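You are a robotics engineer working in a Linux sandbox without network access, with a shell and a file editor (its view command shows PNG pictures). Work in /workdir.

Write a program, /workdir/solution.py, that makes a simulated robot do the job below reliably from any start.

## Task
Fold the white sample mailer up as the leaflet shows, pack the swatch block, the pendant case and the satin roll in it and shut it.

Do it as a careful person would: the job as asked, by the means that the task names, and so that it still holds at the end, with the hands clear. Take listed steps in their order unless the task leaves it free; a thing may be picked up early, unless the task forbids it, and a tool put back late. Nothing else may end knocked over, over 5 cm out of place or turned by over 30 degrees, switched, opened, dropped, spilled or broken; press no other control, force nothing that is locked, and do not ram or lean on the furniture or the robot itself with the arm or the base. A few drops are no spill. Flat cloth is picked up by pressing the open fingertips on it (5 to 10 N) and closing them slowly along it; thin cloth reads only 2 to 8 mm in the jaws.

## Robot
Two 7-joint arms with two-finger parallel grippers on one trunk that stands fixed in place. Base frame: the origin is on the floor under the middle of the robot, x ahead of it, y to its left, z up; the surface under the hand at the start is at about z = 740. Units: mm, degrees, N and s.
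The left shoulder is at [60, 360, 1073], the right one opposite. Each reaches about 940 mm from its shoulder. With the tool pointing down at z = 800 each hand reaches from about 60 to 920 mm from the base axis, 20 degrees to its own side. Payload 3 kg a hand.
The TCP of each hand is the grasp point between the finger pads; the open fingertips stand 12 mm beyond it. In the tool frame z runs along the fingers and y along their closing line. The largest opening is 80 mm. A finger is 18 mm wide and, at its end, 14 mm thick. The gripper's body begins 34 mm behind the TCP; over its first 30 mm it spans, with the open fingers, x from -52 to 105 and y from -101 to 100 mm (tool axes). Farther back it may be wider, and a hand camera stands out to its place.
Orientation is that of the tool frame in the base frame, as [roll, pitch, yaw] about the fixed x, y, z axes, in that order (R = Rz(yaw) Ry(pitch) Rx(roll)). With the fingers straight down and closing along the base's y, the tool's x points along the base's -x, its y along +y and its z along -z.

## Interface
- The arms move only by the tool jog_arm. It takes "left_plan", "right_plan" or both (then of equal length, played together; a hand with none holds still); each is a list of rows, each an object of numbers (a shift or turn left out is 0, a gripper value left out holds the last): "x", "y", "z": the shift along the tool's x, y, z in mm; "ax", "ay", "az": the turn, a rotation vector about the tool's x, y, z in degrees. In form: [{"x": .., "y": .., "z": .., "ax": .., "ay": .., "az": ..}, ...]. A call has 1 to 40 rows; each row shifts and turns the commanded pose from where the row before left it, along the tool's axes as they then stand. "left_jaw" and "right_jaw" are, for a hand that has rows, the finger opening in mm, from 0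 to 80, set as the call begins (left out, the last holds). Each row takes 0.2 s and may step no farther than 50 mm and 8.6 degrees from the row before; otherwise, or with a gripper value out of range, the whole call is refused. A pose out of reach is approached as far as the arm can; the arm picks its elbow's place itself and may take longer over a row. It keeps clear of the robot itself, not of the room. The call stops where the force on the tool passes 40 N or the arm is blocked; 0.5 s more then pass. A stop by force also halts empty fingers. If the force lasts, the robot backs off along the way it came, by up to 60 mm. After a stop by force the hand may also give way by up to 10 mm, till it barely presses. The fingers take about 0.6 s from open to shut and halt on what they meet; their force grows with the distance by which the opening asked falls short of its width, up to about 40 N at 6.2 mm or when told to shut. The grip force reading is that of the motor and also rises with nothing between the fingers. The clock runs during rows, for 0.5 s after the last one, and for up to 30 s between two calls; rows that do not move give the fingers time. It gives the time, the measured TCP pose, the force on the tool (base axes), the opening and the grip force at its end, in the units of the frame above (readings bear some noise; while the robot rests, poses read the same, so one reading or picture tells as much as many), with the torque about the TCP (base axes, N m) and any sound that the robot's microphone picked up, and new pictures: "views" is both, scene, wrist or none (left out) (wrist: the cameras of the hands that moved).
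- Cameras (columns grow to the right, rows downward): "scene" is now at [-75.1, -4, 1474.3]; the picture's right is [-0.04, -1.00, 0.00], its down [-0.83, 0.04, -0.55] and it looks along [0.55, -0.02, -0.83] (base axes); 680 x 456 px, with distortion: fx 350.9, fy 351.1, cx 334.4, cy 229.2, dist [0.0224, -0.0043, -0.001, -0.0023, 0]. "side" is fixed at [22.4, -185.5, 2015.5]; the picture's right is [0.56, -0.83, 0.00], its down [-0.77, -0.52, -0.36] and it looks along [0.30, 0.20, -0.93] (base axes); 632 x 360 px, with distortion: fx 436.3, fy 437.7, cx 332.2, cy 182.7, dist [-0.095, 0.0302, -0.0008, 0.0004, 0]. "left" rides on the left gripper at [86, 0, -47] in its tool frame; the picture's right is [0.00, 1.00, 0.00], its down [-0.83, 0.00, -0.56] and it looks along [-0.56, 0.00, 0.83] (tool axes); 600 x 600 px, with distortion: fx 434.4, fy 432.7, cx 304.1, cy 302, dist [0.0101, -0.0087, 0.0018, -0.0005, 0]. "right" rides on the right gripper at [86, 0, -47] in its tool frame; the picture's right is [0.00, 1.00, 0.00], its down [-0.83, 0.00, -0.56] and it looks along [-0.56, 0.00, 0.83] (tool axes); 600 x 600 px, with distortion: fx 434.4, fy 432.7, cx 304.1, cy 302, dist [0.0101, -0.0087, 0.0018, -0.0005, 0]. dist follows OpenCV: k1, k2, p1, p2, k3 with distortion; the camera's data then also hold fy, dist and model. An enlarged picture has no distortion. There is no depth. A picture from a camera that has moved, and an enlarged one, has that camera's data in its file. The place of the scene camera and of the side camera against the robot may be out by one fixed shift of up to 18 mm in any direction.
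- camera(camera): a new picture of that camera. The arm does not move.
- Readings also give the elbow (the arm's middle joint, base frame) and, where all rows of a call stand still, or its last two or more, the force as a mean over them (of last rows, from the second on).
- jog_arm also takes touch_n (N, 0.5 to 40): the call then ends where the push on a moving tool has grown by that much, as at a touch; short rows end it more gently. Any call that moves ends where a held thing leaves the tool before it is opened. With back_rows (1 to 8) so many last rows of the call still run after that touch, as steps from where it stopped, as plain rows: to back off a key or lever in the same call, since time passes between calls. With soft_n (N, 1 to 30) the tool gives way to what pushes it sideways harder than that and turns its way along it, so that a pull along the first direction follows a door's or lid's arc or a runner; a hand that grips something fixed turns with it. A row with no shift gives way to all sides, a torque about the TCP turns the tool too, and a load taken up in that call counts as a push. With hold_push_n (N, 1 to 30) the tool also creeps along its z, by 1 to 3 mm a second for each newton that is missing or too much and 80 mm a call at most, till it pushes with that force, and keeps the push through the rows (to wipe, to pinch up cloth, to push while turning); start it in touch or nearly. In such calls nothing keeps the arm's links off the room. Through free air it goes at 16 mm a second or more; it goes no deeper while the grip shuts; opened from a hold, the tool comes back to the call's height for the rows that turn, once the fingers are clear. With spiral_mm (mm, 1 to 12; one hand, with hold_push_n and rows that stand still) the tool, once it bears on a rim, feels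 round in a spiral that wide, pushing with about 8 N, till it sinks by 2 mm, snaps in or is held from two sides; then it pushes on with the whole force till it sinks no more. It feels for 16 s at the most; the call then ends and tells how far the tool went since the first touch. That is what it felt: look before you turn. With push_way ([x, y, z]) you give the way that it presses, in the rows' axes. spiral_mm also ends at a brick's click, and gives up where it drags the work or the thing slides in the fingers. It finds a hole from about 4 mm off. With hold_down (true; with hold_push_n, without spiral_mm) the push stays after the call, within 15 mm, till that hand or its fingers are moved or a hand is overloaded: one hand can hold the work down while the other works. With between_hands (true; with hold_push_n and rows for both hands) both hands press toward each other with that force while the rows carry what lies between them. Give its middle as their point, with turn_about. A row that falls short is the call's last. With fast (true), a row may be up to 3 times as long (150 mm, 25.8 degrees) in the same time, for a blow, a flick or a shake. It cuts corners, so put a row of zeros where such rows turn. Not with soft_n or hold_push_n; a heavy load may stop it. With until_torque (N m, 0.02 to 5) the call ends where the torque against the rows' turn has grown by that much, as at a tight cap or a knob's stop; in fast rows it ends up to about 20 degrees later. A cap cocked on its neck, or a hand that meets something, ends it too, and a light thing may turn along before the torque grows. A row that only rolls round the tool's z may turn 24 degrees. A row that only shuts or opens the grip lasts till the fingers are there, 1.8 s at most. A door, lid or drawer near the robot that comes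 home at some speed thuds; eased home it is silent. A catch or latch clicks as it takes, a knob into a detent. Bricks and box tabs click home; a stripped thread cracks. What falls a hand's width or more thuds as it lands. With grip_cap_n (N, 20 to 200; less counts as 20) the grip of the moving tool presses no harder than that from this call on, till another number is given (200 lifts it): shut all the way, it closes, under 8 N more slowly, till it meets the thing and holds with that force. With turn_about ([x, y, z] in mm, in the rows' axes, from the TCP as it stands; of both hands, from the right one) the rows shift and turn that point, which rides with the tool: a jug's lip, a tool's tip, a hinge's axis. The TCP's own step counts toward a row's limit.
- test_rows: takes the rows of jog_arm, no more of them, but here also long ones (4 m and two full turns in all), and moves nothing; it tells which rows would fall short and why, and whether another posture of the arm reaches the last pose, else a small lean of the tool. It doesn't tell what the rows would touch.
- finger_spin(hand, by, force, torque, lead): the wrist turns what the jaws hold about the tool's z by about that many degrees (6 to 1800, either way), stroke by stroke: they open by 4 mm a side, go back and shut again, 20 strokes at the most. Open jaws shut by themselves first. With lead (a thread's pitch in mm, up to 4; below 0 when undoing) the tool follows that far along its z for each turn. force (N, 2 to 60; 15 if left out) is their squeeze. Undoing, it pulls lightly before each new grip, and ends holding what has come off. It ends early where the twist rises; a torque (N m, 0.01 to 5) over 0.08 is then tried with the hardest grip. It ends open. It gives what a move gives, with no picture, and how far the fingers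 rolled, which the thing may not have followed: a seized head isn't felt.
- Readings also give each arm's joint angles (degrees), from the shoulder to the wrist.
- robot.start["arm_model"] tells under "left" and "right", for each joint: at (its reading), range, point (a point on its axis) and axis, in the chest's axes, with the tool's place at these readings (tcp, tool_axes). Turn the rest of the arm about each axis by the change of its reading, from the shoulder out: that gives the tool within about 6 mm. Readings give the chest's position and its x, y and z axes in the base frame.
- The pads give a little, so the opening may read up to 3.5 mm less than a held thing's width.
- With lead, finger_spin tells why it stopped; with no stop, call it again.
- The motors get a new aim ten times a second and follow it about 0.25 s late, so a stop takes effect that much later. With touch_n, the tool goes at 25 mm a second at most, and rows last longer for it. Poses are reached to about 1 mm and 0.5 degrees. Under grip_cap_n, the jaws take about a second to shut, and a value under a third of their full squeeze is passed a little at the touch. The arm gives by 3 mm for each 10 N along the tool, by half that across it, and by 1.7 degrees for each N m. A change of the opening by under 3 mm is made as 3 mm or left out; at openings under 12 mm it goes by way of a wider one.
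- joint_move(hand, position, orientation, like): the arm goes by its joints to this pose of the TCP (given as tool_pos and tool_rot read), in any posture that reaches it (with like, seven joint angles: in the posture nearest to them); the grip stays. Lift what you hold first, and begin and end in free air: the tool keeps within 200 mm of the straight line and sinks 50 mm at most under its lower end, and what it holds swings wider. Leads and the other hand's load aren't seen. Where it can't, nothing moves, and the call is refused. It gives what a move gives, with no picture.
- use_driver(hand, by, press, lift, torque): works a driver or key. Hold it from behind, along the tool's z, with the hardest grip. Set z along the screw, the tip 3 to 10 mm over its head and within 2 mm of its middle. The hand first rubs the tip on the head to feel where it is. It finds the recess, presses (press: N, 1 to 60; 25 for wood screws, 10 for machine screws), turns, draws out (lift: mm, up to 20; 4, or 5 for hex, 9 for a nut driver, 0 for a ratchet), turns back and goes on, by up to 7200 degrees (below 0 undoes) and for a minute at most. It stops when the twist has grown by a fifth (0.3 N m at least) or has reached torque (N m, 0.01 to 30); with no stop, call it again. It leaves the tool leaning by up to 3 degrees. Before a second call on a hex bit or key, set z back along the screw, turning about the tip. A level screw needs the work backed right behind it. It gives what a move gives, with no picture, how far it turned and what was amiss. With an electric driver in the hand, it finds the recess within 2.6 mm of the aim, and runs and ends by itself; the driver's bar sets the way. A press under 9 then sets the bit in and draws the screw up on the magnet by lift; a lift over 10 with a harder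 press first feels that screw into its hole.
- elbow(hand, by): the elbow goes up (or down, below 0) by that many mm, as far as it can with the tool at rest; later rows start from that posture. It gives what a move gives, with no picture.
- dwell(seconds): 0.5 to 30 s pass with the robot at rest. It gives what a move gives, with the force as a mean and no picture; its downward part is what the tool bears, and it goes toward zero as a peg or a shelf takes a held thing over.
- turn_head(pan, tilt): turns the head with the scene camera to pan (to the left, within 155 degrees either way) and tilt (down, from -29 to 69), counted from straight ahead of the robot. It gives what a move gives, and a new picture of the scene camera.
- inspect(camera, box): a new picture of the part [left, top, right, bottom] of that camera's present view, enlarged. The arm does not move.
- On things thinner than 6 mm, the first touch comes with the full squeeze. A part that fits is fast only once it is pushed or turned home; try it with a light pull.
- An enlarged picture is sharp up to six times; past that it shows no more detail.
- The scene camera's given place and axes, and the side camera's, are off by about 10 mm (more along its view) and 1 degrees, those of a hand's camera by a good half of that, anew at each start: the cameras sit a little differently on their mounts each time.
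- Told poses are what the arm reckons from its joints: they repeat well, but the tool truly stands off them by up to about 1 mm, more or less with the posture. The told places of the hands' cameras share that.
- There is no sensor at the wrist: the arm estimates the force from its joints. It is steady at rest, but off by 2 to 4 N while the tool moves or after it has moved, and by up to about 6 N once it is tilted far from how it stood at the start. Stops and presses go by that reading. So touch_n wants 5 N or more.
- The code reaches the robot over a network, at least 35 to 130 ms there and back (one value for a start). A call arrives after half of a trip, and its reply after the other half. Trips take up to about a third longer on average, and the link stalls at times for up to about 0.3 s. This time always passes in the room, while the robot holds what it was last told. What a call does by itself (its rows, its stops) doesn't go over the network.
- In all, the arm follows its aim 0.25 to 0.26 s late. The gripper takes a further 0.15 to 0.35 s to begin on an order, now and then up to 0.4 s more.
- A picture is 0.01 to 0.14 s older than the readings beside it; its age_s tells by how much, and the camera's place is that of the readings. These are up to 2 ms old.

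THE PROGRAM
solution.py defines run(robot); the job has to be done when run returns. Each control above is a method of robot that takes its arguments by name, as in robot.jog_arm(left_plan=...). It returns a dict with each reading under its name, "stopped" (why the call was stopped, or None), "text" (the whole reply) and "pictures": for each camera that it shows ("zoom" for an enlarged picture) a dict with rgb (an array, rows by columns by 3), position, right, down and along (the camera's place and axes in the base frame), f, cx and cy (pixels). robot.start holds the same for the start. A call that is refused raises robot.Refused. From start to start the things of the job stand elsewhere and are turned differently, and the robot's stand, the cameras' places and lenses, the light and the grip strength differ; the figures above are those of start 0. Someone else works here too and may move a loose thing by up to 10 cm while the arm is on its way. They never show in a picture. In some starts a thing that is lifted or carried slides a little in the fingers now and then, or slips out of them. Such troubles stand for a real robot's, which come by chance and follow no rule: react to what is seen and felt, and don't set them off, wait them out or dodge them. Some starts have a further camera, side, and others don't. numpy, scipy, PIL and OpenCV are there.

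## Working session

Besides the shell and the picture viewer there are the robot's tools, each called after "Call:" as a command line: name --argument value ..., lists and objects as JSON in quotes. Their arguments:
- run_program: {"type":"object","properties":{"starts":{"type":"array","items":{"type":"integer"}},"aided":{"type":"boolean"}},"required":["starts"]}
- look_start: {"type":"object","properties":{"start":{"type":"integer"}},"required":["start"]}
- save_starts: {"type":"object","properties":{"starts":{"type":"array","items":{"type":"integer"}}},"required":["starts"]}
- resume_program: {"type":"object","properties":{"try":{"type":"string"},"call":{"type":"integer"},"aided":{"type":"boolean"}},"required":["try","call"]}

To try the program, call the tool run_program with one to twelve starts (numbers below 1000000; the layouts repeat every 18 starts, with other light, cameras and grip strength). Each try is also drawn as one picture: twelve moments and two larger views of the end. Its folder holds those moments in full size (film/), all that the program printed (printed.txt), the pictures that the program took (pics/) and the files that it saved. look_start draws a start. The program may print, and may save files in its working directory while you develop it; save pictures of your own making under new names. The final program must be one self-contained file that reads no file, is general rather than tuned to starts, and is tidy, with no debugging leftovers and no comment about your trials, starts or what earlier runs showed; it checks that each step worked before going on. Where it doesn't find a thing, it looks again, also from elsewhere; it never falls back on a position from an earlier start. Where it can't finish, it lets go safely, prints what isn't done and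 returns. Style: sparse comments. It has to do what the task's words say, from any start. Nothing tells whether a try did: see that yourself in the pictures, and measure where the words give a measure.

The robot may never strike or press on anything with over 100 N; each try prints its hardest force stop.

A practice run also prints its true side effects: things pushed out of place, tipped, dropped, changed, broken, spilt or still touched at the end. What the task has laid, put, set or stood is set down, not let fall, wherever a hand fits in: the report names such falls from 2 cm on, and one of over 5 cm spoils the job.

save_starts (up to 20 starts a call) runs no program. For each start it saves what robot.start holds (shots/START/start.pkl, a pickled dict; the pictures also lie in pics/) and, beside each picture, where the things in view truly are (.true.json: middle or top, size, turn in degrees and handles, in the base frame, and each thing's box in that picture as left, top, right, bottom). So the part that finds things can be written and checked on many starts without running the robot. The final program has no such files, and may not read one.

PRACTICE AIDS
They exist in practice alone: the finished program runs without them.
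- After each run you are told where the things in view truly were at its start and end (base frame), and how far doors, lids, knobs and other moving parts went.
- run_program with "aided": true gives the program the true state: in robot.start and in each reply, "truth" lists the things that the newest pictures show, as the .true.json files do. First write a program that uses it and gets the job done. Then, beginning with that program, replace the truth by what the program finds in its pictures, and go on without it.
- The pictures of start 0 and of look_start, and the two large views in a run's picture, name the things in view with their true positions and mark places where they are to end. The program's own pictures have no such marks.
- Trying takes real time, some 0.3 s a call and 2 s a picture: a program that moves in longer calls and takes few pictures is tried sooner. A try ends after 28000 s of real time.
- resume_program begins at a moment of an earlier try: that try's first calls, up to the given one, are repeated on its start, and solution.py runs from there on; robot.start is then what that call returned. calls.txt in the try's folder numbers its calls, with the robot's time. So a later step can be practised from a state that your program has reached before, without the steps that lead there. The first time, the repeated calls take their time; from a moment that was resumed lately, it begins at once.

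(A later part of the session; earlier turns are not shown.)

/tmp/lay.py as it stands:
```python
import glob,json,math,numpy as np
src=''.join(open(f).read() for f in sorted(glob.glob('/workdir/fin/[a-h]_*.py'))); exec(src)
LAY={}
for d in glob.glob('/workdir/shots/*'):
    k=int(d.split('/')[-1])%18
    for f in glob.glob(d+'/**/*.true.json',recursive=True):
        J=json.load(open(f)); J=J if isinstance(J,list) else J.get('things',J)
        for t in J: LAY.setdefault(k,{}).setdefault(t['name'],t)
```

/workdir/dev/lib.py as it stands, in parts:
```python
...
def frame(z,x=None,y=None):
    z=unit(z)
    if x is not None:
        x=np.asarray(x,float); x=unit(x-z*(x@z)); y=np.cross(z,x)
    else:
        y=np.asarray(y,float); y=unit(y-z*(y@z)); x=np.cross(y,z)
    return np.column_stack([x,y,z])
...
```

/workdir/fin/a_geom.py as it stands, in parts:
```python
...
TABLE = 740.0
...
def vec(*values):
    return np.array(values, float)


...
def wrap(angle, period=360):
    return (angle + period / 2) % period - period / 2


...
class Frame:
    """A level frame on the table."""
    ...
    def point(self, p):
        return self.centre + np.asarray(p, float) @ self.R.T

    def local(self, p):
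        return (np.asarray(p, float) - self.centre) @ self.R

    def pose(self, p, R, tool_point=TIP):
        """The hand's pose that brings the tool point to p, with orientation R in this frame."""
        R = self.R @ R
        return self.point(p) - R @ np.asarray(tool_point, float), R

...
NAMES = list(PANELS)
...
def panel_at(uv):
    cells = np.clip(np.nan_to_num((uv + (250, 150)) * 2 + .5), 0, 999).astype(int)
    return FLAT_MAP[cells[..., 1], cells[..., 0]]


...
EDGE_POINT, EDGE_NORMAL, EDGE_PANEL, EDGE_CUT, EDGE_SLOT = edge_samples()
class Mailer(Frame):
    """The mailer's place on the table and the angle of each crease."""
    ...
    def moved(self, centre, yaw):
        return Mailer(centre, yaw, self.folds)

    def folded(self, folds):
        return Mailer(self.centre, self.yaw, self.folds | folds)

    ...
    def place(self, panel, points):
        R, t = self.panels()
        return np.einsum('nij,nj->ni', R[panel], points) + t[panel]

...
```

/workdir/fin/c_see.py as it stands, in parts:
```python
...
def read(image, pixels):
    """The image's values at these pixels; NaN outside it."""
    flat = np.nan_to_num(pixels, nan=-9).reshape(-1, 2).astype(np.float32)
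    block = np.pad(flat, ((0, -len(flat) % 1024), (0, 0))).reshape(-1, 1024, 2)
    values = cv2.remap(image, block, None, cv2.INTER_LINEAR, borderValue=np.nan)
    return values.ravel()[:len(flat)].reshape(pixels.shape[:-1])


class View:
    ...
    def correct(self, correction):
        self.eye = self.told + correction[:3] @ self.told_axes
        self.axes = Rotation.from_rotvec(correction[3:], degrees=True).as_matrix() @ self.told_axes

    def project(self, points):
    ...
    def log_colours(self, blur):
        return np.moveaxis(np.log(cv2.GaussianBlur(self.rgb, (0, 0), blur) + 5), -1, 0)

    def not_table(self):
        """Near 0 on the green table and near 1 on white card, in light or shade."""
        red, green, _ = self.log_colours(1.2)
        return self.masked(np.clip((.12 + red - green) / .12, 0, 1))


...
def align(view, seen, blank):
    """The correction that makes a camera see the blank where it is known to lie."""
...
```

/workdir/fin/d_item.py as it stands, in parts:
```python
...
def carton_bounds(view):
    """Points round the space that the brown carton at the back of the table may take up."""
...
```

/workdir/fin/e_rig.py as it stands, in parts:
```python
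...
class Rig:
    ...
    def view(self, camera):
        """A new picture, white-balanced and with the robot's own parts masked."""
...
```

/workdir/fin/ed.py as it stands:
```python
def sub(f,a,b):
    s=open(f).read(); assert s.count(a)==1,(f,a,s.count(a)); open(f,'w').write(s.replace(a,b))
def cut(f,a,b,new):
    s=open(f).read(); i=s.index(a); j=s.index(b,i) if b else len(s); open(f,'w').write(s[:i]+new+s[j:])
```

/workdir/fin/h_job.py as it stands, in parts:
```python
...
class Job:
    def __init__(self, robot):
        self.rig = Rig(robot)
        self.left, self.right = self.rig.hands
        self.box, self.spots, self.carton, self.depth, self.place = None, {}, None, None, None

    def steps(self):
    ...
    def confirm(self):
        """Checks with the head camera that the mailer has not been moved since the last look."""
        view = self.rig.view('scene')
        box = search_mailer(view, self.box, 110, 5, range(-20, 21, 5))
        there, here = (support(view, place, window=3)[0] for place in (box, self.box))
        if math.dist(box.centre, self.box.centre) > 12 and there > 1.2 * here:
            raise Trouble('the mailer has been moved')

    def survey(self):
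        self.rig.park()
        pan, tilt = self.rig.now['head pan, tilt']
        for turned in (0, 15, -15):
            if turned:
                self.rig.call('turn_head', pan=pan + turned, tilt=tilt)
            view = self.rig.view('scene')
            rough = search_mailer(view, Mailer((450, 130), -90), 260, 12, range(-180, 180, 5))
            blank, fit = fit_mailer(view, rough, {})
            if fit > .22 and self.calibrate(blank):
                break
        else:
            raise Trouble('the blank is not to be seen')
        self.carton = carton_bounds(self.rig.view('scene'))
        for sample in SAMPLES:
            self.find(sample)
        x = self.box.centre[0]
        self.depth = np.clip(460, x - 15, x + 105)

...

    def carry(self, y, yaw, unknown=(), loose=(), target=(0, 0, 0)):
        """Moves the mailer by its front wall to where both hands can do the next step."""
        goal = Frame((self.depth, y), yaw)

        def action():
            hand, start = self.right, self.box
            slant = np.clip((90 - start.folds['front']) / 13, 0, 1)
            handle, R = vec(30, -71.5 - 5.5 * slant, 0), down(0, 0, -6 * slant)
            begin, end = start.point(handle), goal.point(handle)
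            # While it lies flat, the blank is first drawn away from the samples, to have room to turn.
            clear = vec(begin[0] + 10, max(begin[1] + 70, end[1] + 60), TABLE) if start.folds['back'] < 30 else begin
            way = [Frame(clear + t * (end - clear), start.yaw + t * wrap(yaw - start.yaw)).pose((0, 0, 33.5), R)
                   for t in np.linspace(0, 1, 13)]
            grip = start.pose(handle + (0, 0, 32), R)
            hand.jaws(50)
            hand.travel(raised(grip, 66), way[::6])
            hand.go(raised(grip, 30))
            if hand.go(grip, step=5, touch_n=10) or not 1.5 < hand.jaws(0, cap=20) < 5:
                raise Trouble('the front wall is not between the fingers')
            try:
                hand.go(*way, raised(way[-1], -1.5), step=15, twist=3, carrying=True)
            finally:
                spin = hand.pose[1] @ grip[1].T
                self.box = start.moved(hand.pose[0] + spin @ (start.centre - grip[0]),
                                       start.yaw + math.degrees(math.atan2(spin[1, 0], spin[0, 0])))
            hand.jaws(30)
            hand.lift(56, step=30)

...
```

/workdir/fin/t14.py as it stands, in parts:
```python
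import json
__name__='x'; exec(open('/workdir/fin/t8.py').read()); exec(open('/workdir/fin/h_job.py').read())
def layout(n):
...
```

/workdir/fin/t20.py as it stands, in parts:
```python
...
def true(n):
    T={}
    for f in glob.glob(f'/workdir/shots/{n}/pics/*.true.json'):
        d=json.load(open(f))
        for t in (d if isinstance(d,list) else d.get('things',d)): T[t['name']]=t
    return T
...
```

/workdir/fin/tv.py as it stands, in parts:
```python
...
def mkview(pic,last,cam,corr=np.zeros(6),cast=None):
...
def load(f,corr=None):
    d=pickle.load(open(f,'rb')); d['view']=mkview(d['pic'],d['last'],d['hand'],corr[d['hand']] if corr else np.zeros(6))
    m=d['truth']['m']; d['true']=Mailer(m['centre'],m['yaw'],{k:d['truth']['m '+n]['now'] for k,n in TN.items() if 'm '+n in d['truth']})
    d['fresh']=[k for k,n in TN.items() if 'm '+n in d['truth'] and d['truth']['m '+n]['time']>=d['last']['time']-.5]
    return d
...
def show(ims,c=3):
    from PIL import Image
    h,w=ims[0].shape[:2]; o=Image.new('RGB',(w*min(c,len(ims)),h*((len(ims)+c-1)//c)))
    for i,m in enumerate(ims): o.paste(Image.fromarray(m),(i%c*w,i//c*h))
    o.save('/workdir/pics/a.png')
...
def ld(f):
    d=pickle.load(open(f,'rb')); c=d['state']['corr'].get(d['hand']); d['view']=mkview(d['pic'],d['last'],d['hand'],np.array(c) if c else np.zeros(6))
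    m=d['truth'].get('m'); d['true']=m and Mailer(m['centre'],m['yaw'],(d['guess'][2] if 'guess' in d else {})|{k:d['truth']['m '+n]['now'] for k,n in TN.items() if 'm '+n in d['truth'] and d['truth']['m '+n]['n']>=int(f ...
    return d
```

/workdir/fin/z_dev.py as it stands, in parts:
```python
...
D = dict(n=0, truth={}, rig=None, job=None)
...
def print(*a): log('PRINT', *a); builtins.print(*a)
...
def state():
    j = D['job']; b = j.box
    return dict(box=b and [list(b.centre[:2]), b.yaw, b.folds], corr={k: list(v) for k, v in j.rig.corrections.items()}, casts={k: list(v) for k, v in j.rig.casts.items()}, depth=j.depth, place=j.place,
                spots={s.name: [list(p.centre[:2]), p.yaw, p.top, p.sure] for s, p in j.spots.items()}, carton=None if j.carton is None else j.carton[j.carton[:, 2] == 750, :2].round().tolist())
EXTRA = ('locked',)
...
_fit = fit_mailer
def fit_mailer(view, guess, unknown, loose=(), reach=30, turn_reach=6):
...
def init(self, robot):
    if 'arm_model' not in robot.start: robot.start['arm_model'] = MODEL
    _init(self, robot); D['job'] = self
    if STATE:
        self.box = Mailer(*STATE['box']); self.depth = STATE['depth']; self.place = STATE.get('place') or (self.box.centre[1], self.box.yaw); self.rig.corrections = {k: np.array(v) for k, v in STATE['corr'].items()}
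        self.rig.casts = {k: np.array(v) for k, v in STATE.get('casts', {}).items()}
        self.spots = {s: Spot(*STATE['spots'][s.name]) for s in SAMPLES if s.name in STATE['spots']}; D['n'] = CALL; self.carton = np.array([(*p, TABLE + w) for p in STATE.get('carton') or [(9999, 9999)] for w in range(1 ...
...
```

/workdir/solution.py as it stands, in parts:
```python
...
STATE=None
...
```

```bash
cd /workdir/fin; cat d_item.py; sed -n 1,135p c_see.py
```

```text
class Sample:
    """A thing to pack: its size, the pale marking on its top, its place in the mailer, and holds (lean, shift)."""
    HEIGHT = 18

    def __init__(self, name, size, marking, symmetry, berth, holds):
        self.name, self.size, self.width, self.symmetry = name, size, size[1], symmetry
        self.berth, self.holds = berth, holds
        self.marking, self.outward = self.contour(*marking)
        self.top = np.vstack([share * self.contour(size[0] / 2, size[1] / 2)[0] for share in (1, .7, .4)])

    def contour(self, a, b):
        if self.symmetry:
            points, normals = along_outline(rectangle(-a, a, -b, b), 4, 3)
        else:
            ring = np.arange(0, 360, 12)
            normals = np.c_[cos(ring), sin(ring)]
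            points = a * normals
        return [np.c_[xy, np.zeros(len(xy))] for xy in (points, normals)]

    def top_at(self, spot):
        return spot.point(self.top + (spot.top - TABLE) * W)

    def colour(self, view):
        """Near 1 on the sample's own colour, and near 0 or less on the table, the board and the card."""
        red, green, blue = view.log_colours(1)
        if self.name == 'pendant case':
            return (2 * blue - red - green - .15) / .75
        if self.name == 'satin roll':
            return (red - green) * (blue - green > -.02) / .4
        return (2 * green - red - blue - .2) / .35


SAMPLES = [Sample('swatch block', (85, 45), (37.25, 18.2), 180, (-44, 3), [(0, 0), (12, 0), (0, 24), (12, -24)]),
           Sample('pendant case', (52, 52), (22.6, 21.05), 90, (42, -26.5), [(0, 0), (12, 0)]),
           Sample('satin roll', (52, 52), (11.75, 11.75), 0, (42, 33), [(12, 0)])]


class Spot(Frame):
    """Where a sample lies; its length runs along u. Sure if its marking was made out."""

    def __init__(self, centre, yaw, top, sure):
        super().__init__(centre, yaw)
        self.top, self.sure = top, sure


def patches(image):
    """Outlines of the bright patches in an image, cut at several levels."""
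    for level in (.3, .45, .6):
        mask = cv2.morphologyEx((image > level).astype(np.uint8), cv2.MORPH_CLOSE, np.ones((5, 5), np.uint8))
        mask = cv2.morphologyEx(mask, cv2.MORPH_OPEN, np.ones((3, 3), np.uint8))
        for contour in cv2.findContours(mask, cv2.RETR_EXTERNAL, cv2.CHAIN_APPROX_SIMPLE)[0]:
            if cv2.contourArea(contour) > 30:
                yield contour[:, 0]


def spot_by_colour(view, sample, top):
    """The patch of the sample's colour that best matches its size, on or near the table's work area."""
    best = (1.5, None)
    for patch in patches(sample.colour(view) * (view.hidden == 0)):
        outline = view.on_level(patch, top)[:, :2].astype(np.float32)
        centre, (a, b), yaw = cv2.minAreaRect(outline)
        error = np.abs(np.log(vec(max(a, b), min(a, b)) / sample.size + 1e-3)).sum()
        error += 1 - cv2.contourArea(outline) / (a * b + 1e-3)
        if error < best[0] and 120 < centre[0] < 900 and abs(centre[1]) < 650:
            best = (error, Spot(centre, yaw if a > b else yaw + 90, top, False))
    return best[1]


def fit_marking(view, sample, start):
    """Fits x, y, yaw and height of a sample's top to its marking; also gives the share that matches."""
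    def marking(values):
        return Frame(values[:2], values[2]).point(sample.marking + (values[3] - TABLE) * W)

    image, values = view.channel(0 if sample.symmetry else 1), start
    zoom = max(1, 200 / np.linalg.norm(marking(start).mean(0) - view.eye))
    for window in zoom * vec(5, 4, 3):
        outward = sample.outward @ turn(W, values[2]).T
        found, normals, strength = find_edges(view, image, marking(values), outward, window)
        if sample.symmetry:
            inner, _, inner_strength = find_edges(view, image, marking(values), -outward, window)
            found, strength = (found + inner) / 2, np.minimum(strength, inner_strength)
        keep = np.nan_to_num(strength) > .5
        if keep.mean() < .35:
            return values, 0
        values = settle(lambda v: dot(view.project(marking(v)) - found, normals)[keep], start, [5, 5, 3, 8],
                        strength[keep], values, window / 2)
    close = np.abs(dot(view.project(marking(values)) - found, normals)[keep]) < .7 * zoom
    return values, close.sum() / np.isfinite(strength).sum()


def spot_by_marking(view, sample, rough):
    """Sharpens a spot by the marking on the sample's top, whose size also tells its height."""
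    image = view.channel(0 if sample.symmetry else 1)
    rough_pixel = view.project(rough.point((0, 0, rough.top - TABLE)))
    inset = 0 if sample.symmetry else 1
    best = (.75, rough)
    for quarter in range(0, 180, sample.symmetry or 180):
        for top in rough.top + vec(0, -7, 7):
            frame = Frame(view.on_level(rough_pixel, top)[0], rough.yaw + quarter)
            line = sample.marking + (top - TABLE) * W - inset * sample.outward
            _, centre, yaw = best_placement(view, image, frame.point(line), frame.point(line + 2 * sample.outward),
                                            frame, 12, 1, range(-9, 10, 3) if sample.symmetry else [0])
            values, share = fit_marking(view, sample, vec(*centre[:2], yaw, top))
            if share > best[0]:
                best = (share, Spot(values[:2], values[2], values[3], True))
    return best[1]


def carton_bounds(view):
    """Points round the space that the brown carton at the back of the table may take up."""
    red, green, blue = view.log_colours(1.5)
    mask = (red - green > .07) & (2 * green - red - blue > .02) & (red - blue > .3) & (view.hidden == 0)
    mask = cv2.morphologyEx(mask.astype(np.uint8), cv2.MORPH_OPEN, np.ones((5, 5), np.uint8))
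    points = [np.full((1, 3), 9999.0)]
    for contour in cv2.findContours(mask, cv2.RETR_EXTERNAL, cv2.CHAIN_APPROX_SIMPLE)[0]:
        outline = view.on_level(contour[:, 0], TABLE)[:, :2].astype(np.float32)
        if cv2.contourArea(contour) > 500 and outline[:, 0].min() > 400 and np.abs(outline[:, 1]).min() < 500:
            foot = along_outline(cv2.convexHull(outline)[:, 0], 12, 0)[0]
            points += [np.c_[foot, np.full(len(foot), TABLE + w)] for w in range(10, 240, 25)]
    return np.vstack(points)


# ---------------------------------------------------------------- seeing

def read(image, pixels):
    """The image's values at these pixels; NaN outside it."""
    flat = np.nan_to_num(pixels, nan=-9).reshape(-1, 2).astype(np.float32)
    block = np.pad(flat, ((0, -len(flat) % 1024), (0, 0))).reshape(-1, 1024, 2)
    values = cv2.remap(image, block, None, cv2.INTER_LINEAR, borderValue=np.nan)
    return values.ravel()[:len(flat)].reshape(pixels.shape[:-1])


class View:
    """A picture with its camera. The correction shifts and turns the camera in its own axes."""

    def __init__(self, picture, correction=np.zeros(6)):
        self.told = np.array(picture['position'], float)
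        self.told_axes = np.array([picture[k] for k in ('right', 'down', 'along')], float)
        self.focal = vec(picture['f'], picture.get('fy') or picture['f'])
        self.middle = vec(picture['cx'], picture['cy'])
        self.lens = np.array(picture['dist'] if picture.get('dist') is not None else np.zeros(5), float)
        self.rgb = cv2.GaussianBlur(np.asarray(picture['rgb'], np.float32), (0, 0), .7)
        self.hidden = np.zeros(self.rgb.shape[:2], np.uint8)
        self.correct(correction)

    def correct(self, correction):
        self.eye = self.told + correction[:3] @ self.told_axes
        self.axes = Rotation.from_rotvec(correction[3:], degrees=True).as_matrix() @ self.told_axes

    def project(self, points):
        x, y, z = np.moveaxis((points - self.eye) @ self.axes.T, -1, 0)
        z = np.where(z > 5, z, np.nan)
        x, y = x / z, y / z
        k1, k2, p1, p2, k3 = self.lens
        r = np.minimum(x * x + y * y, 1.6)
        gain = 1 + r * (k1 + r * (k2 + r * k3))
        return np.stack([x * gain + 2 * p1 * x * y + p2 * (r + 2 * x * x),
                         y * gain + 2 * p2 * x * y + p1 * (r + 2 * y * y)], -1) * self.focal + self.middle

    def on_level(self, pixels, z):
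        """Where the rays through these pixels meet the level z."""
        K = np.array([[self.focal[0], 0, self.middle[0]], [0, self.focal[1], self.middle[1]], [0, 0, 1]])
        flat = cv2.undistortPoints(np.array(pixels, float).reshape(-1, 1, 2), K, self.lens)[:, 0]
        rays = np.c_[flat, np.ones(len(flat))] @ self.axes
        return self.eye + rays * ((z - self.eye[2]) / np.minimum(rays[:, 2:], -1e-3))

    def hide_hull(self, points):
        pixels = self.project(points)
        pixels = np.clip(pixels[np.isfinite(pixels).all(1)], -4000, 4000).astype(np.int32)
        if len(pixels) > 2:
            hull = cv2.convexHull(pixels)
            cv2.fillConvexPoly(self.hidden, hull, 1)
            cv2.polylines(self.hidden, [hull], True, 1, 9)

    def hide_spheres(self, centres, radii):
        for centre, radius in zip(centres, radii):
            R = axes(centre - self.eye, self.axes[0] + .3 * self.axes[1])
            ring = np.arange(0, 360, 30)[:, None]
            self.hide_hull(centre + radius * (cos(ring) * R[:, 0] + sin(ring) * R[:, 1]))

    def masked(self, image):
        return np.where(self.hidden > 0, np.nan, image).astype(np.float32)

    def channel(self, index):
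        return self.masked(self.rgb[..., index])

    def colour_cast(self):
        """The camera's gains for red, green and blue, as told by the green table top."""
        pixels = self.project(np.array([(x, y, TABLE) for x in range(250, 751, 8) for y in range(-600, 601, 8)]))
        blurred = cv2.GaussianBlur(self.rgb, (0, 0), 2)
        colours = np.log(np.column_stack([read(self.masked(blurred[..., k]), pixels) for k in range(3)]) + 1)
        tints = (colours - colours[:, 1:2])[np.isfinite(colours[:, 0])]
        if len(tints) < 300:
            raise Trouble('the table is not in view')
        table = np.median(tints[tints.sum(1) <= np.percentile(tints.sum(1), 15)], 0)
        for _ in range(3):
            apart = np.abs(tints - table).max(1)
            table = np.median(tints[apart < apart.min() + .06], 0)
        return np.exp(table - TABLE_TINT)

    def balance(self, cast):
        self.rgb = np.minimum(self.rgb / cast, 255 / cast.max()).astype(np.float32)

    def log_colours(self, blur):
        return np.moveaxis(np.log(cv2.GaussianBlur(self.rgb, (0, 0), blur) + 5), -1, 0)

    def not_table(self):
        """Near 0 on the green table and near 1 on white card, in light or shade."""
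        red, green, _ = self.log_colours(1.2)
        return self.masked(np.clip((.12 + red - green) / .12, 0, 1))


def best_placement(view, image, inside, outside, frame, reach, step, turns):
    """The shift and turn of the frame that make the image brightest inside and darkest outside."""
    grid = np.arange(-reach, reach + step / 2, step)
    shifts = np.array([(x, y, 0) for x in grid for y in grid])
    points = frame.local(np.stack([inside, outside]))
    best = (-np.inf, None, None)
    for yaw in frame.yaw + np.asarray(turns):
        placed = Frame(frame.centre, yaw).point(points)
        values = read(image, view.project(placed + shifts[:, None, None]))
        scores = np.nan_to_num(values[:, 0] - values[:, 1]).mean(1)
        if scores.max() > best[0]:
            best = (scores.max(), frame.centre + shifts[scores.argmax()], yaw)
    return best


def find_edges(view, image, points, outward, window):
    """For each point: the picture's bright-to-dark step near it, its normal and its strength."""
    pixels = view.project(points)
    normals = unit(view.project(points + .5 * outward) - pixels)
    offsets = np.arange(-window - 1, window + 1.25, .5)
    lines = pixels[:, None] + offsets[:, None] * normals[:, None]
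    sideways = (normals[:, ::-1] * (1, -1))[:, None]
    profile = sum(read(image, lines + k * sideways) for k in (-1.5, 0, 1.5)) / 3
    seen = np.isfinite(profile).all(1)
    profile = np.nan_to_num(profile)
    fall, offsets = profile[:, :-2] - profile[:, 2:], offsets[1:-1]
    peaks = (fall[:, 1:-1] >= fall[:, :-2]) & (fall[:, 1:-1] > fall[:, 2:])
    merit = np.where(peaks, fall[:, 1:-1], 0) * np.exp(-.5 * (offsets[1:-1] / window) ** 2)
    k, rows = merit.argmax(1) + 1, np.arange(len(points))
    before, top, after = fall[rows, k - 1], fall[rows, k], fall[rows, k + 1]
    offset = offsets[k] + .25 * (before - after) / np.minimum(before - 2 * top + after, -1e-6)
    strength = np.clip((top / (profile[rows, k + 1] + 10) - .03) / .07, 0, 1) * (merit.max(1) > 0)
    strength = np.where(seen, strength, np.nan)
    return pixels + np.clip(offset, -window, window)[:, None] * normals, normals, strength


def settle(misses, start, spread, weights, values, scale):
    """A robust least-squares step for values that are expected within spread of start."""
    for _ in range(2):
        miss = misses(values)
        J = np.column_stack([(misses(values + .02 * d) - miss) / .02 for d in np.eye(len(values))])
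        w = weights / (1 + (miss / scale) ** 2) ** 2
        prior = 1 / np.square(spread)
        values = values - np.linalg.solve(J.T @ (w[:, None] * J) + np.diag(prior),
                                          J.T @ (w * miss) + prior * (values - start))
```

```bash
cd /workdir/fin; cat tv.py; cat t26.py | head -40; cat g_pack.py
```

```text
import pickle,glob,sys,time,os
for f in ('a_geom','b_arm','c_see','d_item'): exec(open(f'/workdir/fin/{f}.py').read())
np.set_printoptions(precision=2,suppress=True,linewidth=200)
S0=pickle.load(open('/workdir/shots/0/start.pkl','rb'))
ARMS={h:Arm(h,S0['arm_model'][h],S0['chest position'],S0['chest axes']) for h in HANDS}
TN={'front':'front wall','back':'back wall','lid':'lid','tuck':'tuck flap'}
for s in HANDS: TN.update({s+' front ear':s+' front ear',s+' back ear':s+' back ear',s+' wing':s+' lid wing',s+' outer':s+' outer wall',s+' roof':s+' wall top',s+' inner':s+' inner wall'})
def mkview(pic,last,cam,corr=np.zeros(6),cast=None):
    v=View(pic,corr)
    for h in HANDS:
        p=np.array(last[h+'_tool_pos']); R=Rotation.from_euler('xyz',last[h+'_tool_rot'],degrees=True).as_matrix()
        B=hand_boxes(last[h+'_finger_gap'])
        for c in (B[:4] if h==cam else B): v.hide_hull(p+c@R.T)
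        if h!=cam: v.hide_spheres(*ARMS[h].spheres(np.radians(last[h+'_joint angles'])))
    if cast is not False: v.balance(v.colour_cast() if cast is None else cast)
    return v
def load(f,corr=None):
    d=pickle.load(open(f,'rb')); d['view']=mkview(d['pic'],d['last'],d['hand'],corr[d['hand']] if corr else np.zeros(6))
    m=d['truth']['m']; d['true']=Mailer(m['centre'],m['yaw'],{k:d['truth']['m '+n]['now'] for k,n in TN.items() if 'm '+n in d['truth']})
    d['fresh']=[k for k,n in TN.items() if 'm '+n in d['truth'] and d['truth']['m '+n]['time']>=d['last']['time']-.5]
    return d
def draw(v,m,z=1):
    im=v.rgb.copy(); im[v.hidden>0]*=.6; im=cv2.resize(im,None,fx=z,fy=z,interpolation=cv2.INTER_CUBIC).clip(0,255).astype(np.uint8)
    _,_,P,O,_=visible_edges(v,m); f,n,s=find_edges(v,v.channel(0),P,O,2)
    for p,k in zip(v.project(P),s):
        if np.isfinite(k): cv2.circle(im,tuple(int(x) for x in (p+.5)*z*8-4),10,(0,255,0) if k>.5 else (255,160,0) if k>0 else (255,0,0),-1,cv2.LINE_AA,3)
    return im
def show(ims,c=3):
    from PIL import Image
    h,w=ims[0].shape[:2]; o=Image.new('RGB',(w*min(c,len(ims)),h*((len(ims)+c-1)//c)))
    for i,m in enumerate(ims): o.paste(Image.fromarray(m),(i%c*w,i//c*h))
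    o.save('/workdir/pics/a.png')
def cal(run,verbose=True):
    D=[load(f) for f in sorted(glob.glob(run+'/*_cal.pkl'))]; T=D[0]['true']; t=time.time()
    m=T.moved(T.centre+(12,-9,0),T.yaw+3)
    m,sc=fit_mailer(D[0]['view'],m,{})
    e0=np.r_[T.local(m.centre)[:2],m.yaw-T.yaw]
    m,corr=calibrate([(d['hand'],d['view']) for d in D],m)
    if verbose: print(run[-12:],'%.2f'%sc,e0,np.r_[T.local(m.centre)[:2],m.yaw-T.yaw],corr['left'],corr['right'],[('%.2f'%(lambda g,n:g/n)(*support(d['view'],m))) for d in D],'%.1fs'%(time.time()-t))
    return m,corr,D
def ld(f):
    d=pickle.load(open(f,'rb')); c=d['state']['corr'].get(d['hand']); d['view']=mkview(d['pic'],d['last'],d['hand'],np.array(c) if c else np.zeros(6))
    m=d['truth'].get('m'); d['true']=m and Mailer(m['centre'],m['yaw'],(d['guess'][2] if 'guess' in d else {})|{k:d['truth']['m '+n]['now'] for k,n in TN.items() if 'm '+n in d['truth'] and d['truth']['m '+n]['n']>=int(f.split('/')[-1][:3])-3})
    return d
exec(open('tv.py').read())
import json
from multiprocessing import Pool
def one(n):
    S=pickle.load(open(f'/workdir/shots/{n}/start.pkl','rb'))
    T={t['name']:t for c in ('scene','left','right') for t in json.load(open(f'/workdir/shots/{n}/pics/000_{c}.true.json'))['things']}
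    m=T['white sample mailer']; M=Mailer(m['centre'],m['yaw'])
    v=mkview(S['pictures']['scene'],S,'scene')
    b,q=fit_mailer(v,M,{},reach=80)
    c=align(v,b,M); v.correct(c); errs=[]
    for s in SAMPLES:
        t=T[s.name]; r=spot_by_colour(v,s,TABLE+24); errs.append(math.dist(r.centre[:2],t['centre'][:2]) if r else 999)
    C=carton_bounds(v); t=T.get('mailing box'); miss=np.nan
    if t and len(C)>1:
        F=Frame(t['centre'],t['yaw']); P=F.point([(a*t['size'][0]/2,b*t['size'][1]/2,0) for a in (-1,0,1) for b in (-1,0,1)])
        H=cv2.convexHull(C[1:,:2].astype(np.float32)); P=P[P[:,0]<t['centre'][0]]; miss=max(-cv2.pointPolygonTest(H,tuple(map(float,p[:2])),True) for p in P)
    return [n,q,quality(v,M),*c,*errs,len(C),miss]
if __name__=='__main__':
    cv2.setNumThreads(1)
    R=np.array(Pool(2).map(one,sorted(map(int,os.listdir('/workdir/shots')))))
    for f in (np.nanmin,np.nanmedian,np.nanmax): print(f(R,0))
    print(R[(R[:,2]<.7)|(R[:,9:12].max(1)>14)|(R[:,12]<10)])
# ---------------------------------------------------------------- packing

FLOOR = 3
OVER_WALL = 76
OPENINGS = [(16, 0), (8, 0), (16, -5), (16, 5), (28, -11), (28, 11)]


class Grip:
    """A way to take a sample. Toward the heading the hand has its camera, leans, and is shifted off the middle.
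    If it comes down aside of the sample, the closing fingers draw that over."""

    def __init__(self, sample, hand, heading, lean, shift, spare, aside):
        self.sample, self.hand, self.heading = sample, hand, heading
        self.lean, self.shift, self.aside = lean, shift, aside
        self.gap, self.depth = sample.width + spare, 10 if lean else 12

    def at(self, frame, point, heading):
        return frame.pose(point + self.shift * vec(cos(heading), sin(heading), 0), leaning(heading, self.lean))

    def on(self, spot, back=0):
        """The pose that takes the sample, square to its sides, or one so much farther back."""
        heading = self.heading - spot.yaw
        if self.sample.symmetry:
            heading -= wrap(heading, self.sample.symmetry)
        p, R = self.at(spot, (0, 0, spot.top - TABLE - self.depth), heading)
        return p + R @ (0, self.aside, -back), R

    def poser(self, box):
        return lambda u, v, w: self.at(box, (u, v, w), -90)

    def way(self, spot, box):
        """Low over the table to a place beside the box, then over the wall, clear of the open lid."""
        at, grasp = self.poser(box), self.on(spot)
        height, u = spot.top - TABLE - self.depth, box.local(spot.centre)[0]
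        low = raised(grasp, max(42 - height, 15))
        if u > 200:
            gate = at(np.clip(u, 250, 330), -45, 42)
            # The hand turns the way round that its wrist allows.
            first = 40 + 40 * self.hand.side
            halfway = leaning((first + (self.heading - first) % 360 + (box.yaw - 90) % 360) / 2, self.lean)
            way = [low, (gate[0], grasp[1]), (gate[0], halfway), gate, at(190, -40, OVER_WALL)]
        else:
            way = [low, raised(grasp, OVER_WALL - height)]
        u, v = self.sample.berth
        return way + [at(u, min(v, -10) - 10, OVER_WALL), at(u, v - 5, 70), at(u, v, 45)]


def pick(grip, spot):
    hand, sample, grasp = grip.hand, grip.sample, grip.on(spot)
    hand.jaws(grip.gap)
    hand.go(raised(grasp, 48), step=45)
    if hand.go(grasp, step=5, touch_n=10):
        raise Trouble(f'something is in the way of taking the {sample.name}')
    if abs(hand.jaws(0, cap=20) - sample.width + 1) > 4:
        raise Trouble(f'the {sample.name} is not between the fingers')


def set_down(grip, box):
    """Lowers the sample by touch; if it meets another first, tries a little farther along."""
    hand, sample, at = grip.hand, grip.sample, grip.poser(box)
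    u, resting = sample.berth[0], FLOOR + Sample.HEIGHT - grip.depth
    for shift in (0, 6, -6):
        v = sample.berth[1] + shift * np.sign(sample.berth[1])
        hand.go(at(u, v, resting + 24), carrying=True)
        hand.go(at(u, v, resting - 4), step=2, touch_n=7, carrying=True)
        if hand.tip(box)[2] < resting + 10:
            hand.jaws(sample.width + 8)
            hand.go(at(u, v, 45), at(u, v - 10, 75), at(u, min(v, 0) - 25, 130))
            return
        hand.lift(10)
    raise Trouble(f'there is no room for the {sample.name}')


def put_back(grip, spot, way):
    """Takes a sample that is still in the fingers back to where it came from."""
    hand, grasp = grip.hand, grip.on(spot)
    hand.aim = hand.pose
    if abs(hand.gap - grip.sample.width + 1) < 5:
        nearest = min(range(len(way)), key=lambda k: math.dist(way[k][0], hand.aim[0]))
        hand.go(*way[nearest::-1], raised(grasp, 12), carrying=True)
        hand.go(raised(grasp, -4), step=2, touch_n=7, carrying=True)


def lies_packed(sample, spot, box):
    """Flat on the floor, and clear of where the wings and the tuck flap come down."""
    u, v, w = box.local(sample.top_at(spot)).T
    return np.abs(u).max() < 86 and -59 < v.min() and v.max() < 68 and w[0] < FLOOR + Sample.HEIGHT + 11
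```

```bash
cd /workdir/fin; sed -n 1,30p a_geom.py; grep -n "def \|^class " a_geom.py | sed -n 1,60p; sed -n '/^def panel_at/,/^class Mailer/p' a_geom.py
```

```text
"""Folds the white sample mailer, packs the three samples in it and shuts it.

Lengths are in mm and angles in degrees. Most points are given in the mailer's frame:
u toward its right side, v toward its lid, w up from the table.
"""
import math
import re

import cv2
import numpy as np
from scipy.spatial.transform import Rotation

TABLE = 740.0
TABLE_TINT = (-.16, 0, -.035)
SAFE = TABLE + 300
U, V, W = np.eye(3)
TIP = (0, 0, 12)
CAMERA = (86, 0, -47)
STRETCHED_ELBOW = 56
HANDS = ('left', 'right')
SIDE = {'left': -1, 'right': 1}


class Trouble(Exception):
    """A step did not go as planned."""


class OutOfReach(Trouble):
    pass

24:class Trouble(Exception):
28:class OutOfReach(Trouble):
34:def vec(*values):
38:def unit(v):
43:def dot(a, b):
47:def cos(angle):
51:def sin(angle):
55:def wrap(angle, period=360):
59:def turn(axis, angle):
66:def axes(z, x):
72:def down(heading, lean_u=0, lean_v=0):
79:def leaning(heading, lean):
84:def mirrored(side, heading, lean_out=0, lean_v=0):
89:def raised(pose, by):
93:class Frame:
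96:    def __init__(self, centre, yaw):
101:    def point(self, p):
104:    def local(self, p):
107:    def pose(self, p, R, tool_point=TIP):
112:    def poser(self, R, tool_point=TIP):
115:    def bearing(self, p):
122:def rectangle(u0, u1, v0, v1):
126:def die_cut():
159:def flat_map():
171:def panel_at(uv):
176:def along_outline(outline, spacing, margin):
191:def edge_samples():
213:class Mailer(Frame):
216:    def __init__(self, centre, yaw, folds=None):
220:    def moved(self, centre, yaw):
223:    def folded(self, folds):
226:    def panels(self):
235:    def place(self, panel, points):
239:    def first_hit(self, eye, points, own):
250:def carried_by(name):
259:def panels_without(creases):
def panel_at(uv):
    cells = np.clip(np.nan_to_num((uv + (250, 150)) * 2 + .5), 0, 999).astype(int)
    return FLAT_MAP[cells[..., 1], cells[..., 0]]


def along_outline(outline, spacing, margin):
    """Points along a polygon, with their outward normals."""
    corners = np.array(outline, float)
    following = np.roll(corners, -1, 0)
    sense = np.sign((corners[:, 0] * following[:, 1] - corners[:, 1] * following[:, 0]).sum())
    points, normals = [], []
    for a, b in zip(corners, following):
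        length, d = np.linalg.norm(b - a), unit(b - a)
        if length > 2 * margin:
            for t in np.linspace(margin, length - margin, int(length / spacing) + 2):
                points.append(a + t * d)
                normals.append(sense * vec(d[1], -d[0]))
    return np.array(points), np.array(normals)


def edge_samples():
    """Points on the panels' edges: place, outward normal, panel, and whether cut or a slot's rim."""
    rows = []
    for i, name in enumerate(NAMES):
        joined = [j for j, other in enumerate(NAMES) if other == PANELS[name][0] or PANELS[other][0] == name]
        for (u, v), normal in zip(*along_outline(PANELS[name][3], 6, 3)):
            notch = name == 'front' and abs(u) < 14 and v < -120
            tab = abs(u) > 217 and 20 < abs(v) < 56
            if not notch and not tab:
                rows.append((u, v, *normal, i, panel_at(vec(u, v) + 2 * normal) not in joined, False))
    for s in (-1, 1):
        for v in (-48, -41, -34, -27, 27, 34, 41, 48):
            rows += [(s * 98.7, v, s, 0, 0, True, True), (s * 103.3, v, -s, 0, 0, True, True)]
    rows = np.array(rows, float)
    flat = np.zeros((len(rows), 1))
    return (np.hstack([rows[:, :2], flat + 1.5]), np.hstack([rows[:, 2:4], flat]),
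            rows[:, 4].astype(int), rows[:, 5] > 0, rows[:, 6] > 0)


EDGE_POINT, EDGE_NORMAL, EDGE_PANEL, EDGE_CUT, EDGE_SLOT = edge_samples()


class Mailer(Frame):
```

```bash
cd /workdir/fin; sed -n 156,170p a_geom.py; cp -r /workdir/fin /workdir/fin_bak142; cat > /tmp/e.py <<'E'
from ed import *
sub('a_geom.py',"from scipy.spatial.transform import Rotation\n","from scipy.spatial import KDTree\nfrom scipy.spatial.transform import Rotation\n")
sub('d_item.py',"""    return np.vstack(points)
""","""    return np.vstack(points)


def taken_behind(view, blank):
    \"\"\"Points of the table behind the blank that are taken up by other things, such as the leaflet's stand.\"\"\"
    grid = np.array([(x, y, TABLE) for x in range(600, 900, 6) for y in range(0, 600, 6)])
    mask = cv2.morphologyEx((view.not_table() > .5).astype(np.float32), cv2.MORPH_OPEN, np.ones((7, 7), np.uint8))
    outline = KDTree(blank.place(EDGE_PANEL, EDGE_POINT))
    beside = (panel_at(blank.local(grid)[:, :2]) < 0) & (outline.query(grid)[0] > 10)
    return np.vstack([grid[beside & (read(mask, view.project(grid)) > .5)], np.full(3, 9999.0)])
""")
sub('h_job.py',"""        self.box, self.spots, self.carton, self.depth, self.place = None, {}, None, None, None
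""","""        self.box, self.spots, self.carton, self.behind, self.depth, self.place = None, {}, None, None, None, None
""")
sub('h_job.py',"""        self.carton = carton_bounds(self.rig.view('scene'))
""","""        view = self.rig.view('scene')
        self.carton, self.behind = carton_bounds(view), KDTree(taken_behind(view, self.box))
""")
sub('h_job.py',"""    def carry(self, y, yaw,""","""    def drawn_back(self, centre, yaw):
        \"\"\"That place for the mailer, or one nearer to the robot where it is clear of what stands behind.\"\"\"
        for shift in range(0, 81, 4):
            box = self.box.moved(centre - shift * U, yaw)
            if self.behind.query(box.place(EDGE_PANEL, EDGE_POINT))[0].min() > 24:
                break
        return box

    def carry(self, y, yaw,""")
sub('h_job.py',"goal = Frame((self.depth, y), yaw)","goal = self.drawn_back(vec(self.depth, y, TABLE), yaw)")
sub('h_job.py',"""            clear = vec(begin[0] + 10, max(begin[1] + 70, end[1] + 60), TABLE) if start.folds['back'] < 30 else begin
            way = [Frame(clear + t * (end - clear), start.yaw + t * wrap(yaw - start.yaw)).pose((0, 0, 33.5), R)
                   for t in np.linspace(0, 1, 13)]
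""","""            clear = vec(begin[0], max(begin[1] + 70, end[1] + 60), TABLE) if start.folds['back'] < 30 else begin
            frames = [Frame(clear + t * (end - clear), start.yaw + t * wrap(yaw - start.yaw))
                      for t in np.linspace(0, 1, 13)]
            way = [self.drawn_back(frame.point(-handle), frame.yaw).pose(handle + 33.5 * W, R) for frame in frames]
""")
sub('z_dev.py',"carton=None if","behind=None if j.behind is None else j.behind.data[:, :2].round().astype(int).tolist(), carton=None if")
sub('z_dev.py',"        self.rig.casts = {k","        self.behind = KDTree([(*p, TABLE) for p in STATE.get('behind') or [(9999, 9999)]])\n        self.rig.casts = {k")
E
PYTHONPATH=. python3 /tmp/e.py; cat > t28.py <<'E'
exec(open('/tmp/lay.py').read())
import pickle,os
J=Job; exec(open('tv.py').read())
from multiprocessing import Pool
def rect(t,P,size=None):
    s=size or t['size']; F=Frame(t['centre'][:2],t['yaw']); L=np.abs(F.local(P)[:,:2])-np.array(s[:2])/2
    return (np.linalg.norm(np.maximum(L,0),axis=1)+np.minimum(L.max(1),0)).min()
def one(n):
    S=pickle.load(open(f'/workdir/shots/{n}/start.pkl','rb')); L=LAY[n%18]
    T={t['name']:t for c in ('scene','left','right') for t in json.load(open(f'/workdir/shots/{n}/pics/000_{c}.true.json'))['things']}
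    m=T['white sample mailer']; M=Mailer(m['centre'],m['yaw'])
    v=mkview(S['pictures']['scene'],S,'scene')
    b,q=fit_mailer(v,M,{},reach=80); v.correct(align(v,b,M))
    j=J.__new__(J); j.behind=KDTree(taken_behind(v,M)); start=j.box=M.folded({'front':77})
    x=start.centre[0]; depth=np.clip(460,x-15,x+105); yaw=-15; goal=j.drawn_back(vec(depth,np.clip(start.centre[1]+5,100,260),TABLE),yaw)
    h=vec(30,-77,0); begin,end=start.point(h),goal.point(h)
    clear=vec(begin[0],max(begin[1]+70,end[1]+60),TABLE)
    fr=[Frame(clear+t*(end-clear),start.yaw+t*wrap(yaw-start.yaw)) for t in np.linspace(0,1,13)]
    B=[j.drawn_back(f.point(-h),f.yaw) for f in fr]; sh=[f.point(-h)[0]-b.centre[0] for f,b in zip(fr,B)]
    P=np.vstack([b.place(EDGE_PANEL,EDGE_POINT) for b in B])
    return [n%18,n,j.behind.n,depth-goal.centre[0],max(sh),sh[0]]+[rect(L[n],P) if n in L else 999 for n in ('leaflet','mailing box','sample board')]+[np.linalg.norm(P[:,:2]-(60,360),axis=1).min()]
if __name__=='__main__':
    cv2.setNumThreads(1)
    R=np.array(Pool(2).map(one,sorted(map(int,os.listdir('/workdir/shots')))))
    for k in range(18):
        r=R[R[:,0]==k]; print(k,len(r),r[:,2:].min(0).round().astype(int),r[:,2:].max(0).round().astype(int))
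E
python3 t28.py
```

```text
WINGS = ['left wing', 'right wing']


def flat_map():
    """Which panel lies at each half millimetre of the flat blank."""
    image = np.full((1000, 1000), 255, np.uint8)
    for i, name in enumerate(NAMES):
        corners = (np.array(PANELS[name][3], float) + (250, 150)) * 2 * 8
        cv2.fillPoly(image, [corners.round().astype(np.int32)], i, shift=3)
    return image


FLAT_MAP = flat_map()


0 5 [  1   0   0   0  47 134  88 164] [  1   0   0   0  47 134  89 164]
1 5 [  1   0   0   0   4 147  62 187] [  1   0   0   0   4 148  62 188]
2 5 [  1   0   0   0 999  76  90 195] [  1   0   0   0 999  76  90 195]
3 5 [  1   0   0   0  51 116  48 201] [  1   0   0   0  51 116  48 201]
4 5 [  1   0   0   0 999 999  11 250] [  1   0   0   0 999 999  12 250]
5 5 [  1   0   0   0  39 161 172 204] [  1   0   0   0  39 161 172 204]
6 5 [  1   0   0   0  59 189  87 178] [  1   0   0   0  59 189  87 178]
7 5 [  1   0   0   0 999 134 105 178] [  1   0   0   0 999 134 105 178]
8 5 [  1   0   0   0 -49 186  96 210] [  1   0   0   0 -49 186  96 210]
9 5 [  1   0   0   0  65 999 148 249] [  1   0   0   0  65 999 148 249]
10 6 [  1   0   0   0  25 172 125 206] [  1   0   0   0  25 172 125 206]
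11 6 [  1   0   0   0 999 150 101 181] [  1   0   0   0 999 150 101 181]
12 6 [  1   0   0   0   9 999 118 229] [  1   0   0   0   9 999 118 229]
13 6 [  1   0   0   0  68 999  78 188] [  1   0   0   0  68 999  78 188]
14 6 [  1   0   0   0  73 999  74 184] [  1   0   0   0  73 999  74 184]
15 6 [  1   0   0   0  11 124 106 170] [  1   0   0   0  11 124 106 170]
16 6 [  1   0   0   0 999 196 103 198] [  1   0   0   0 999 196 103 198]
17 6 [  1   0   0   0 999 999 175 256] [  1   0   0   0 999 999 175 256]
```

```bash
cd /workdir/fin; sed -i 's/beside = (panel_at(blank.local(grid)\[:, :2\]) < 0)/beside = (panel_at(blank.local(grid)[:, :2]) >= len(NAMES))/' d_item.py; python3 t28.py
```

```text
0 5 [193   0   0   0  47 134  88 164] [1561    0    0    0   47  134   89  164]
1 5 [616   0  16   4  20 148  61 163] [1935    4   24   12   26  150   63  172]
2 5 [1359   76   80   44  999   81   79   65] [1622   76   80   44  999   81   79   65]
3 5 [449   0   0   0  51 116  48 201] [1536    0    0    0   51  116   48  201]
4 5 [  3   0  80  80 999 999  12 128] [  5  80  80  80 999 999  29 247]
5 5 [412   0   0   0  39 161 172 204] [741   0   0   0  39 161 172 204]
6 5 [462   0   0   0  59 189  87 178] [1128    0    0    0   59  189   87  178]
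7 5 [681   0   0   0 999 134  97 178] [1753    0   40   16  999  134  105  178]
8 5 [958   0  76   0  -3 186 101 140] [2016    0   80    0   22  186  101  152]
9 5 [  1   0   0   0  65 999 148 249] [222   0   0   0  65 999 148 249]
10 6 [  1   0   0   0  25 172 125 205] [1111    0    4    0   27  172  125  206]
11 6 [209   0   0   0 999 150 101 181] [1162    0    0    0  999  150  101  181]
12 6 [  1   0   0   0   9 999 118 220] [906   0  20   0  23 999 118 229]
13 6 [598   0   0   0  68 999  78 188] [1010    0    0    0   68  999   78  188]
14 6 [322   0   0   0  73 999  74 184] [1269    0    0    0   73  999   74  184]
15 6 [1103    0   16    0   21  124  106  156] [2461    0   16    0   23  124  106  159]
16 6 [187   0   0   0 999 196 103 198] [496   0   0   0 999 196 103 198]
17 6 [ 37  16   0   0 999 999 172 246] [185  16   0   0 999 999 172 246]
```

```bash
cd /workdir/fin; cat > /tmp/e.py <<'E'
from ed import *
cut('d_item.py','def taken_behind',"\n\n\n",'''def leaflet_bounds(view, blank):
    """Points of the table behind the flat blank that the white leaflet stands on or hides."""
    red, green, blue = view.log_colours(1.5)
    mask = (red - green > -.06) & (red - blue < .22) & (view.hidden == 0)
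    mask = cv2.morphologyEx(mask.astype(np.float32), cv2.MORPH_OPEN, np.ones((7, 7), np.uint8))
    grid = np.array([(x, y, TABLE) for x in range(640, 900, 6) for y in range(60, 600, 6)])
    outline = KDTree(blank.place(EDGE_PANEL, EDGE_POINT))
    beside = (panel_at(blank.local(grid)[:, :2]) >= len(NAMES)) & (outline.query(grid)[0] > 10)
    return np.vstack([grid[beside & (read(mask, view.project(grid)) > .5)], np.full(3, 9999.0)])''')
E
PYTHONPATH=. python3 /tmp/e.py; sed -i 's/taken_behind/leaflet_bounds/; s/self\.behind/self.leaflet/g; s/j\.behind/j.leaflet/g; s/clear of what stands behind/clear of the leaflet/' h_job.py z_dev.py t28.py; tail -15 d_item.py; cat > t29.py <<'E'
exec(open('tv.py').read()); from scipy.spatial import KDTree
import json
ims=[]
for r in sys.argv[1:]:
    d=glob.glob('/workdir/runs/'+r)[0]; f=[f for f in sorted(glob.glob(d+'/*_fit.pkl')) if pickle.load(open(f,'rb'))['hand']=='scene'][1]; D=ld(f); v=D['view']; M=D['true'].folded(dict.fromkeys(NAMES[1:],0))
    b,q=fit_mailer(v,M,{},reach=80); v.correct(align(v,b,M)); P=leaflet_bounds(v,M)[:-1]
    im=v.rgb.clip(0,255).astype(np.uint8).copy()
    for p in v.project(P): cv2.circle(im,tuple(int(x) for x in p),1,(255,0,0),-1)
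    ims.append(im[:230,60:520].copy())
show(ims,3)
E
python3 t29.py 141_start26 142_start35 142_start40 141_start25 140_start20 142_start37 142_start33 141_start30 142_start32; python3 t28.py
```

```text
            points += [np.c_[foot, np.full(len(foot), TABLE + w)] for w in range(10, 240, 25)]
    return np.vstack(points)


def leaflet_bounds(view, blank):
    """Points of the table behind the flat blank that the white leaflet stands on or hides."""
    red, green, blue = view.log_colours(1.5)
    mask = (red - green > -.06) & (red - blue < .22) & (view.hidden == 0)
    mask = cv2.morphologyEx(mask.astype(np.float32), cv2.MORPH_OPEN, np.ones((7, 7), np.uint8))
    grid = np.array([(x, y, TABLE) for x in range(640, 900, 6) for y in range(60, 600, 6)])
    outline = KDTree(blank.place(EDGE_PANEL, EDGE_POINT))
    beside = (panel_at(blank.local(grid)[:, :2]) >= len(NAMES)) & (outline.query(grid)[0] > 10)
    return np.vstack([grid[beside & (read(mask, view.project(grid)) > .5)], np.full(3, 9999.0)])


0 5 [197   0   0   0  47 134  88 164] [1352    0    0    0   47  134   89  164]
1 5 [611   0  20   4  20 149  61 164] [1677    0   24   12   28  150   63  169]
2 5 [1289    0   60    0  999   76   80  178] [1569    0   64    0  999   76   80  179]
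3 5 [464   0   0   0  51 116  48 201] [1549    0    0    0   51  116   48  201]
4 5 [  1   0   0   0 999 999  11 250] [  1   0   0   0 999 999  12 250]
5 5 [287   0   0   0  39 161 172 204] [643   0   0   0  39 161 172 204]
6 5 [253   0   0   0  59 189  87 178] [957   0   0   0  59 189  87 178]
7 5 [680   0   0   0 999 134  97 178] [1721    0   40   20  999  134  105  178]
8 5 [726   0  72   0  -3 186 101 142] [1817    0   76    0   24  186  101  148]
9 5 [  1   0   0   0  65 999 148 249] [171   0   0   0  65 999 148 249]
10 6 [  1   0   0   0  25 172 125 206] [895   0   0   0  25 172 125 206]
11 6 [205   0   0   0 999 150 101 181] [1193    0    0    0  999  150  101  181]
12 6 [  1   0   0   0   9 999 118 224] [720   0  16   0  23 999 118 229]
13 6 [374   0   0   0  68 999  78 188] [809   0   0   0  68 999  78 188]
14 6 [272   0   0   0  73 999  74 184] [1266    0    0    0   73  999   74  184]
15 6 [1094    0   12    0   19  124  106  156] [2170    0   16    0   25  124  106  160]
16 6 [ 81   0   0   0 999 196 103 198] [423   0   0   0 999 196 103 198]
17 6 [ 46  12   0   0 999 999 172 248] [228  12   0   0 999 999 172 248]
```

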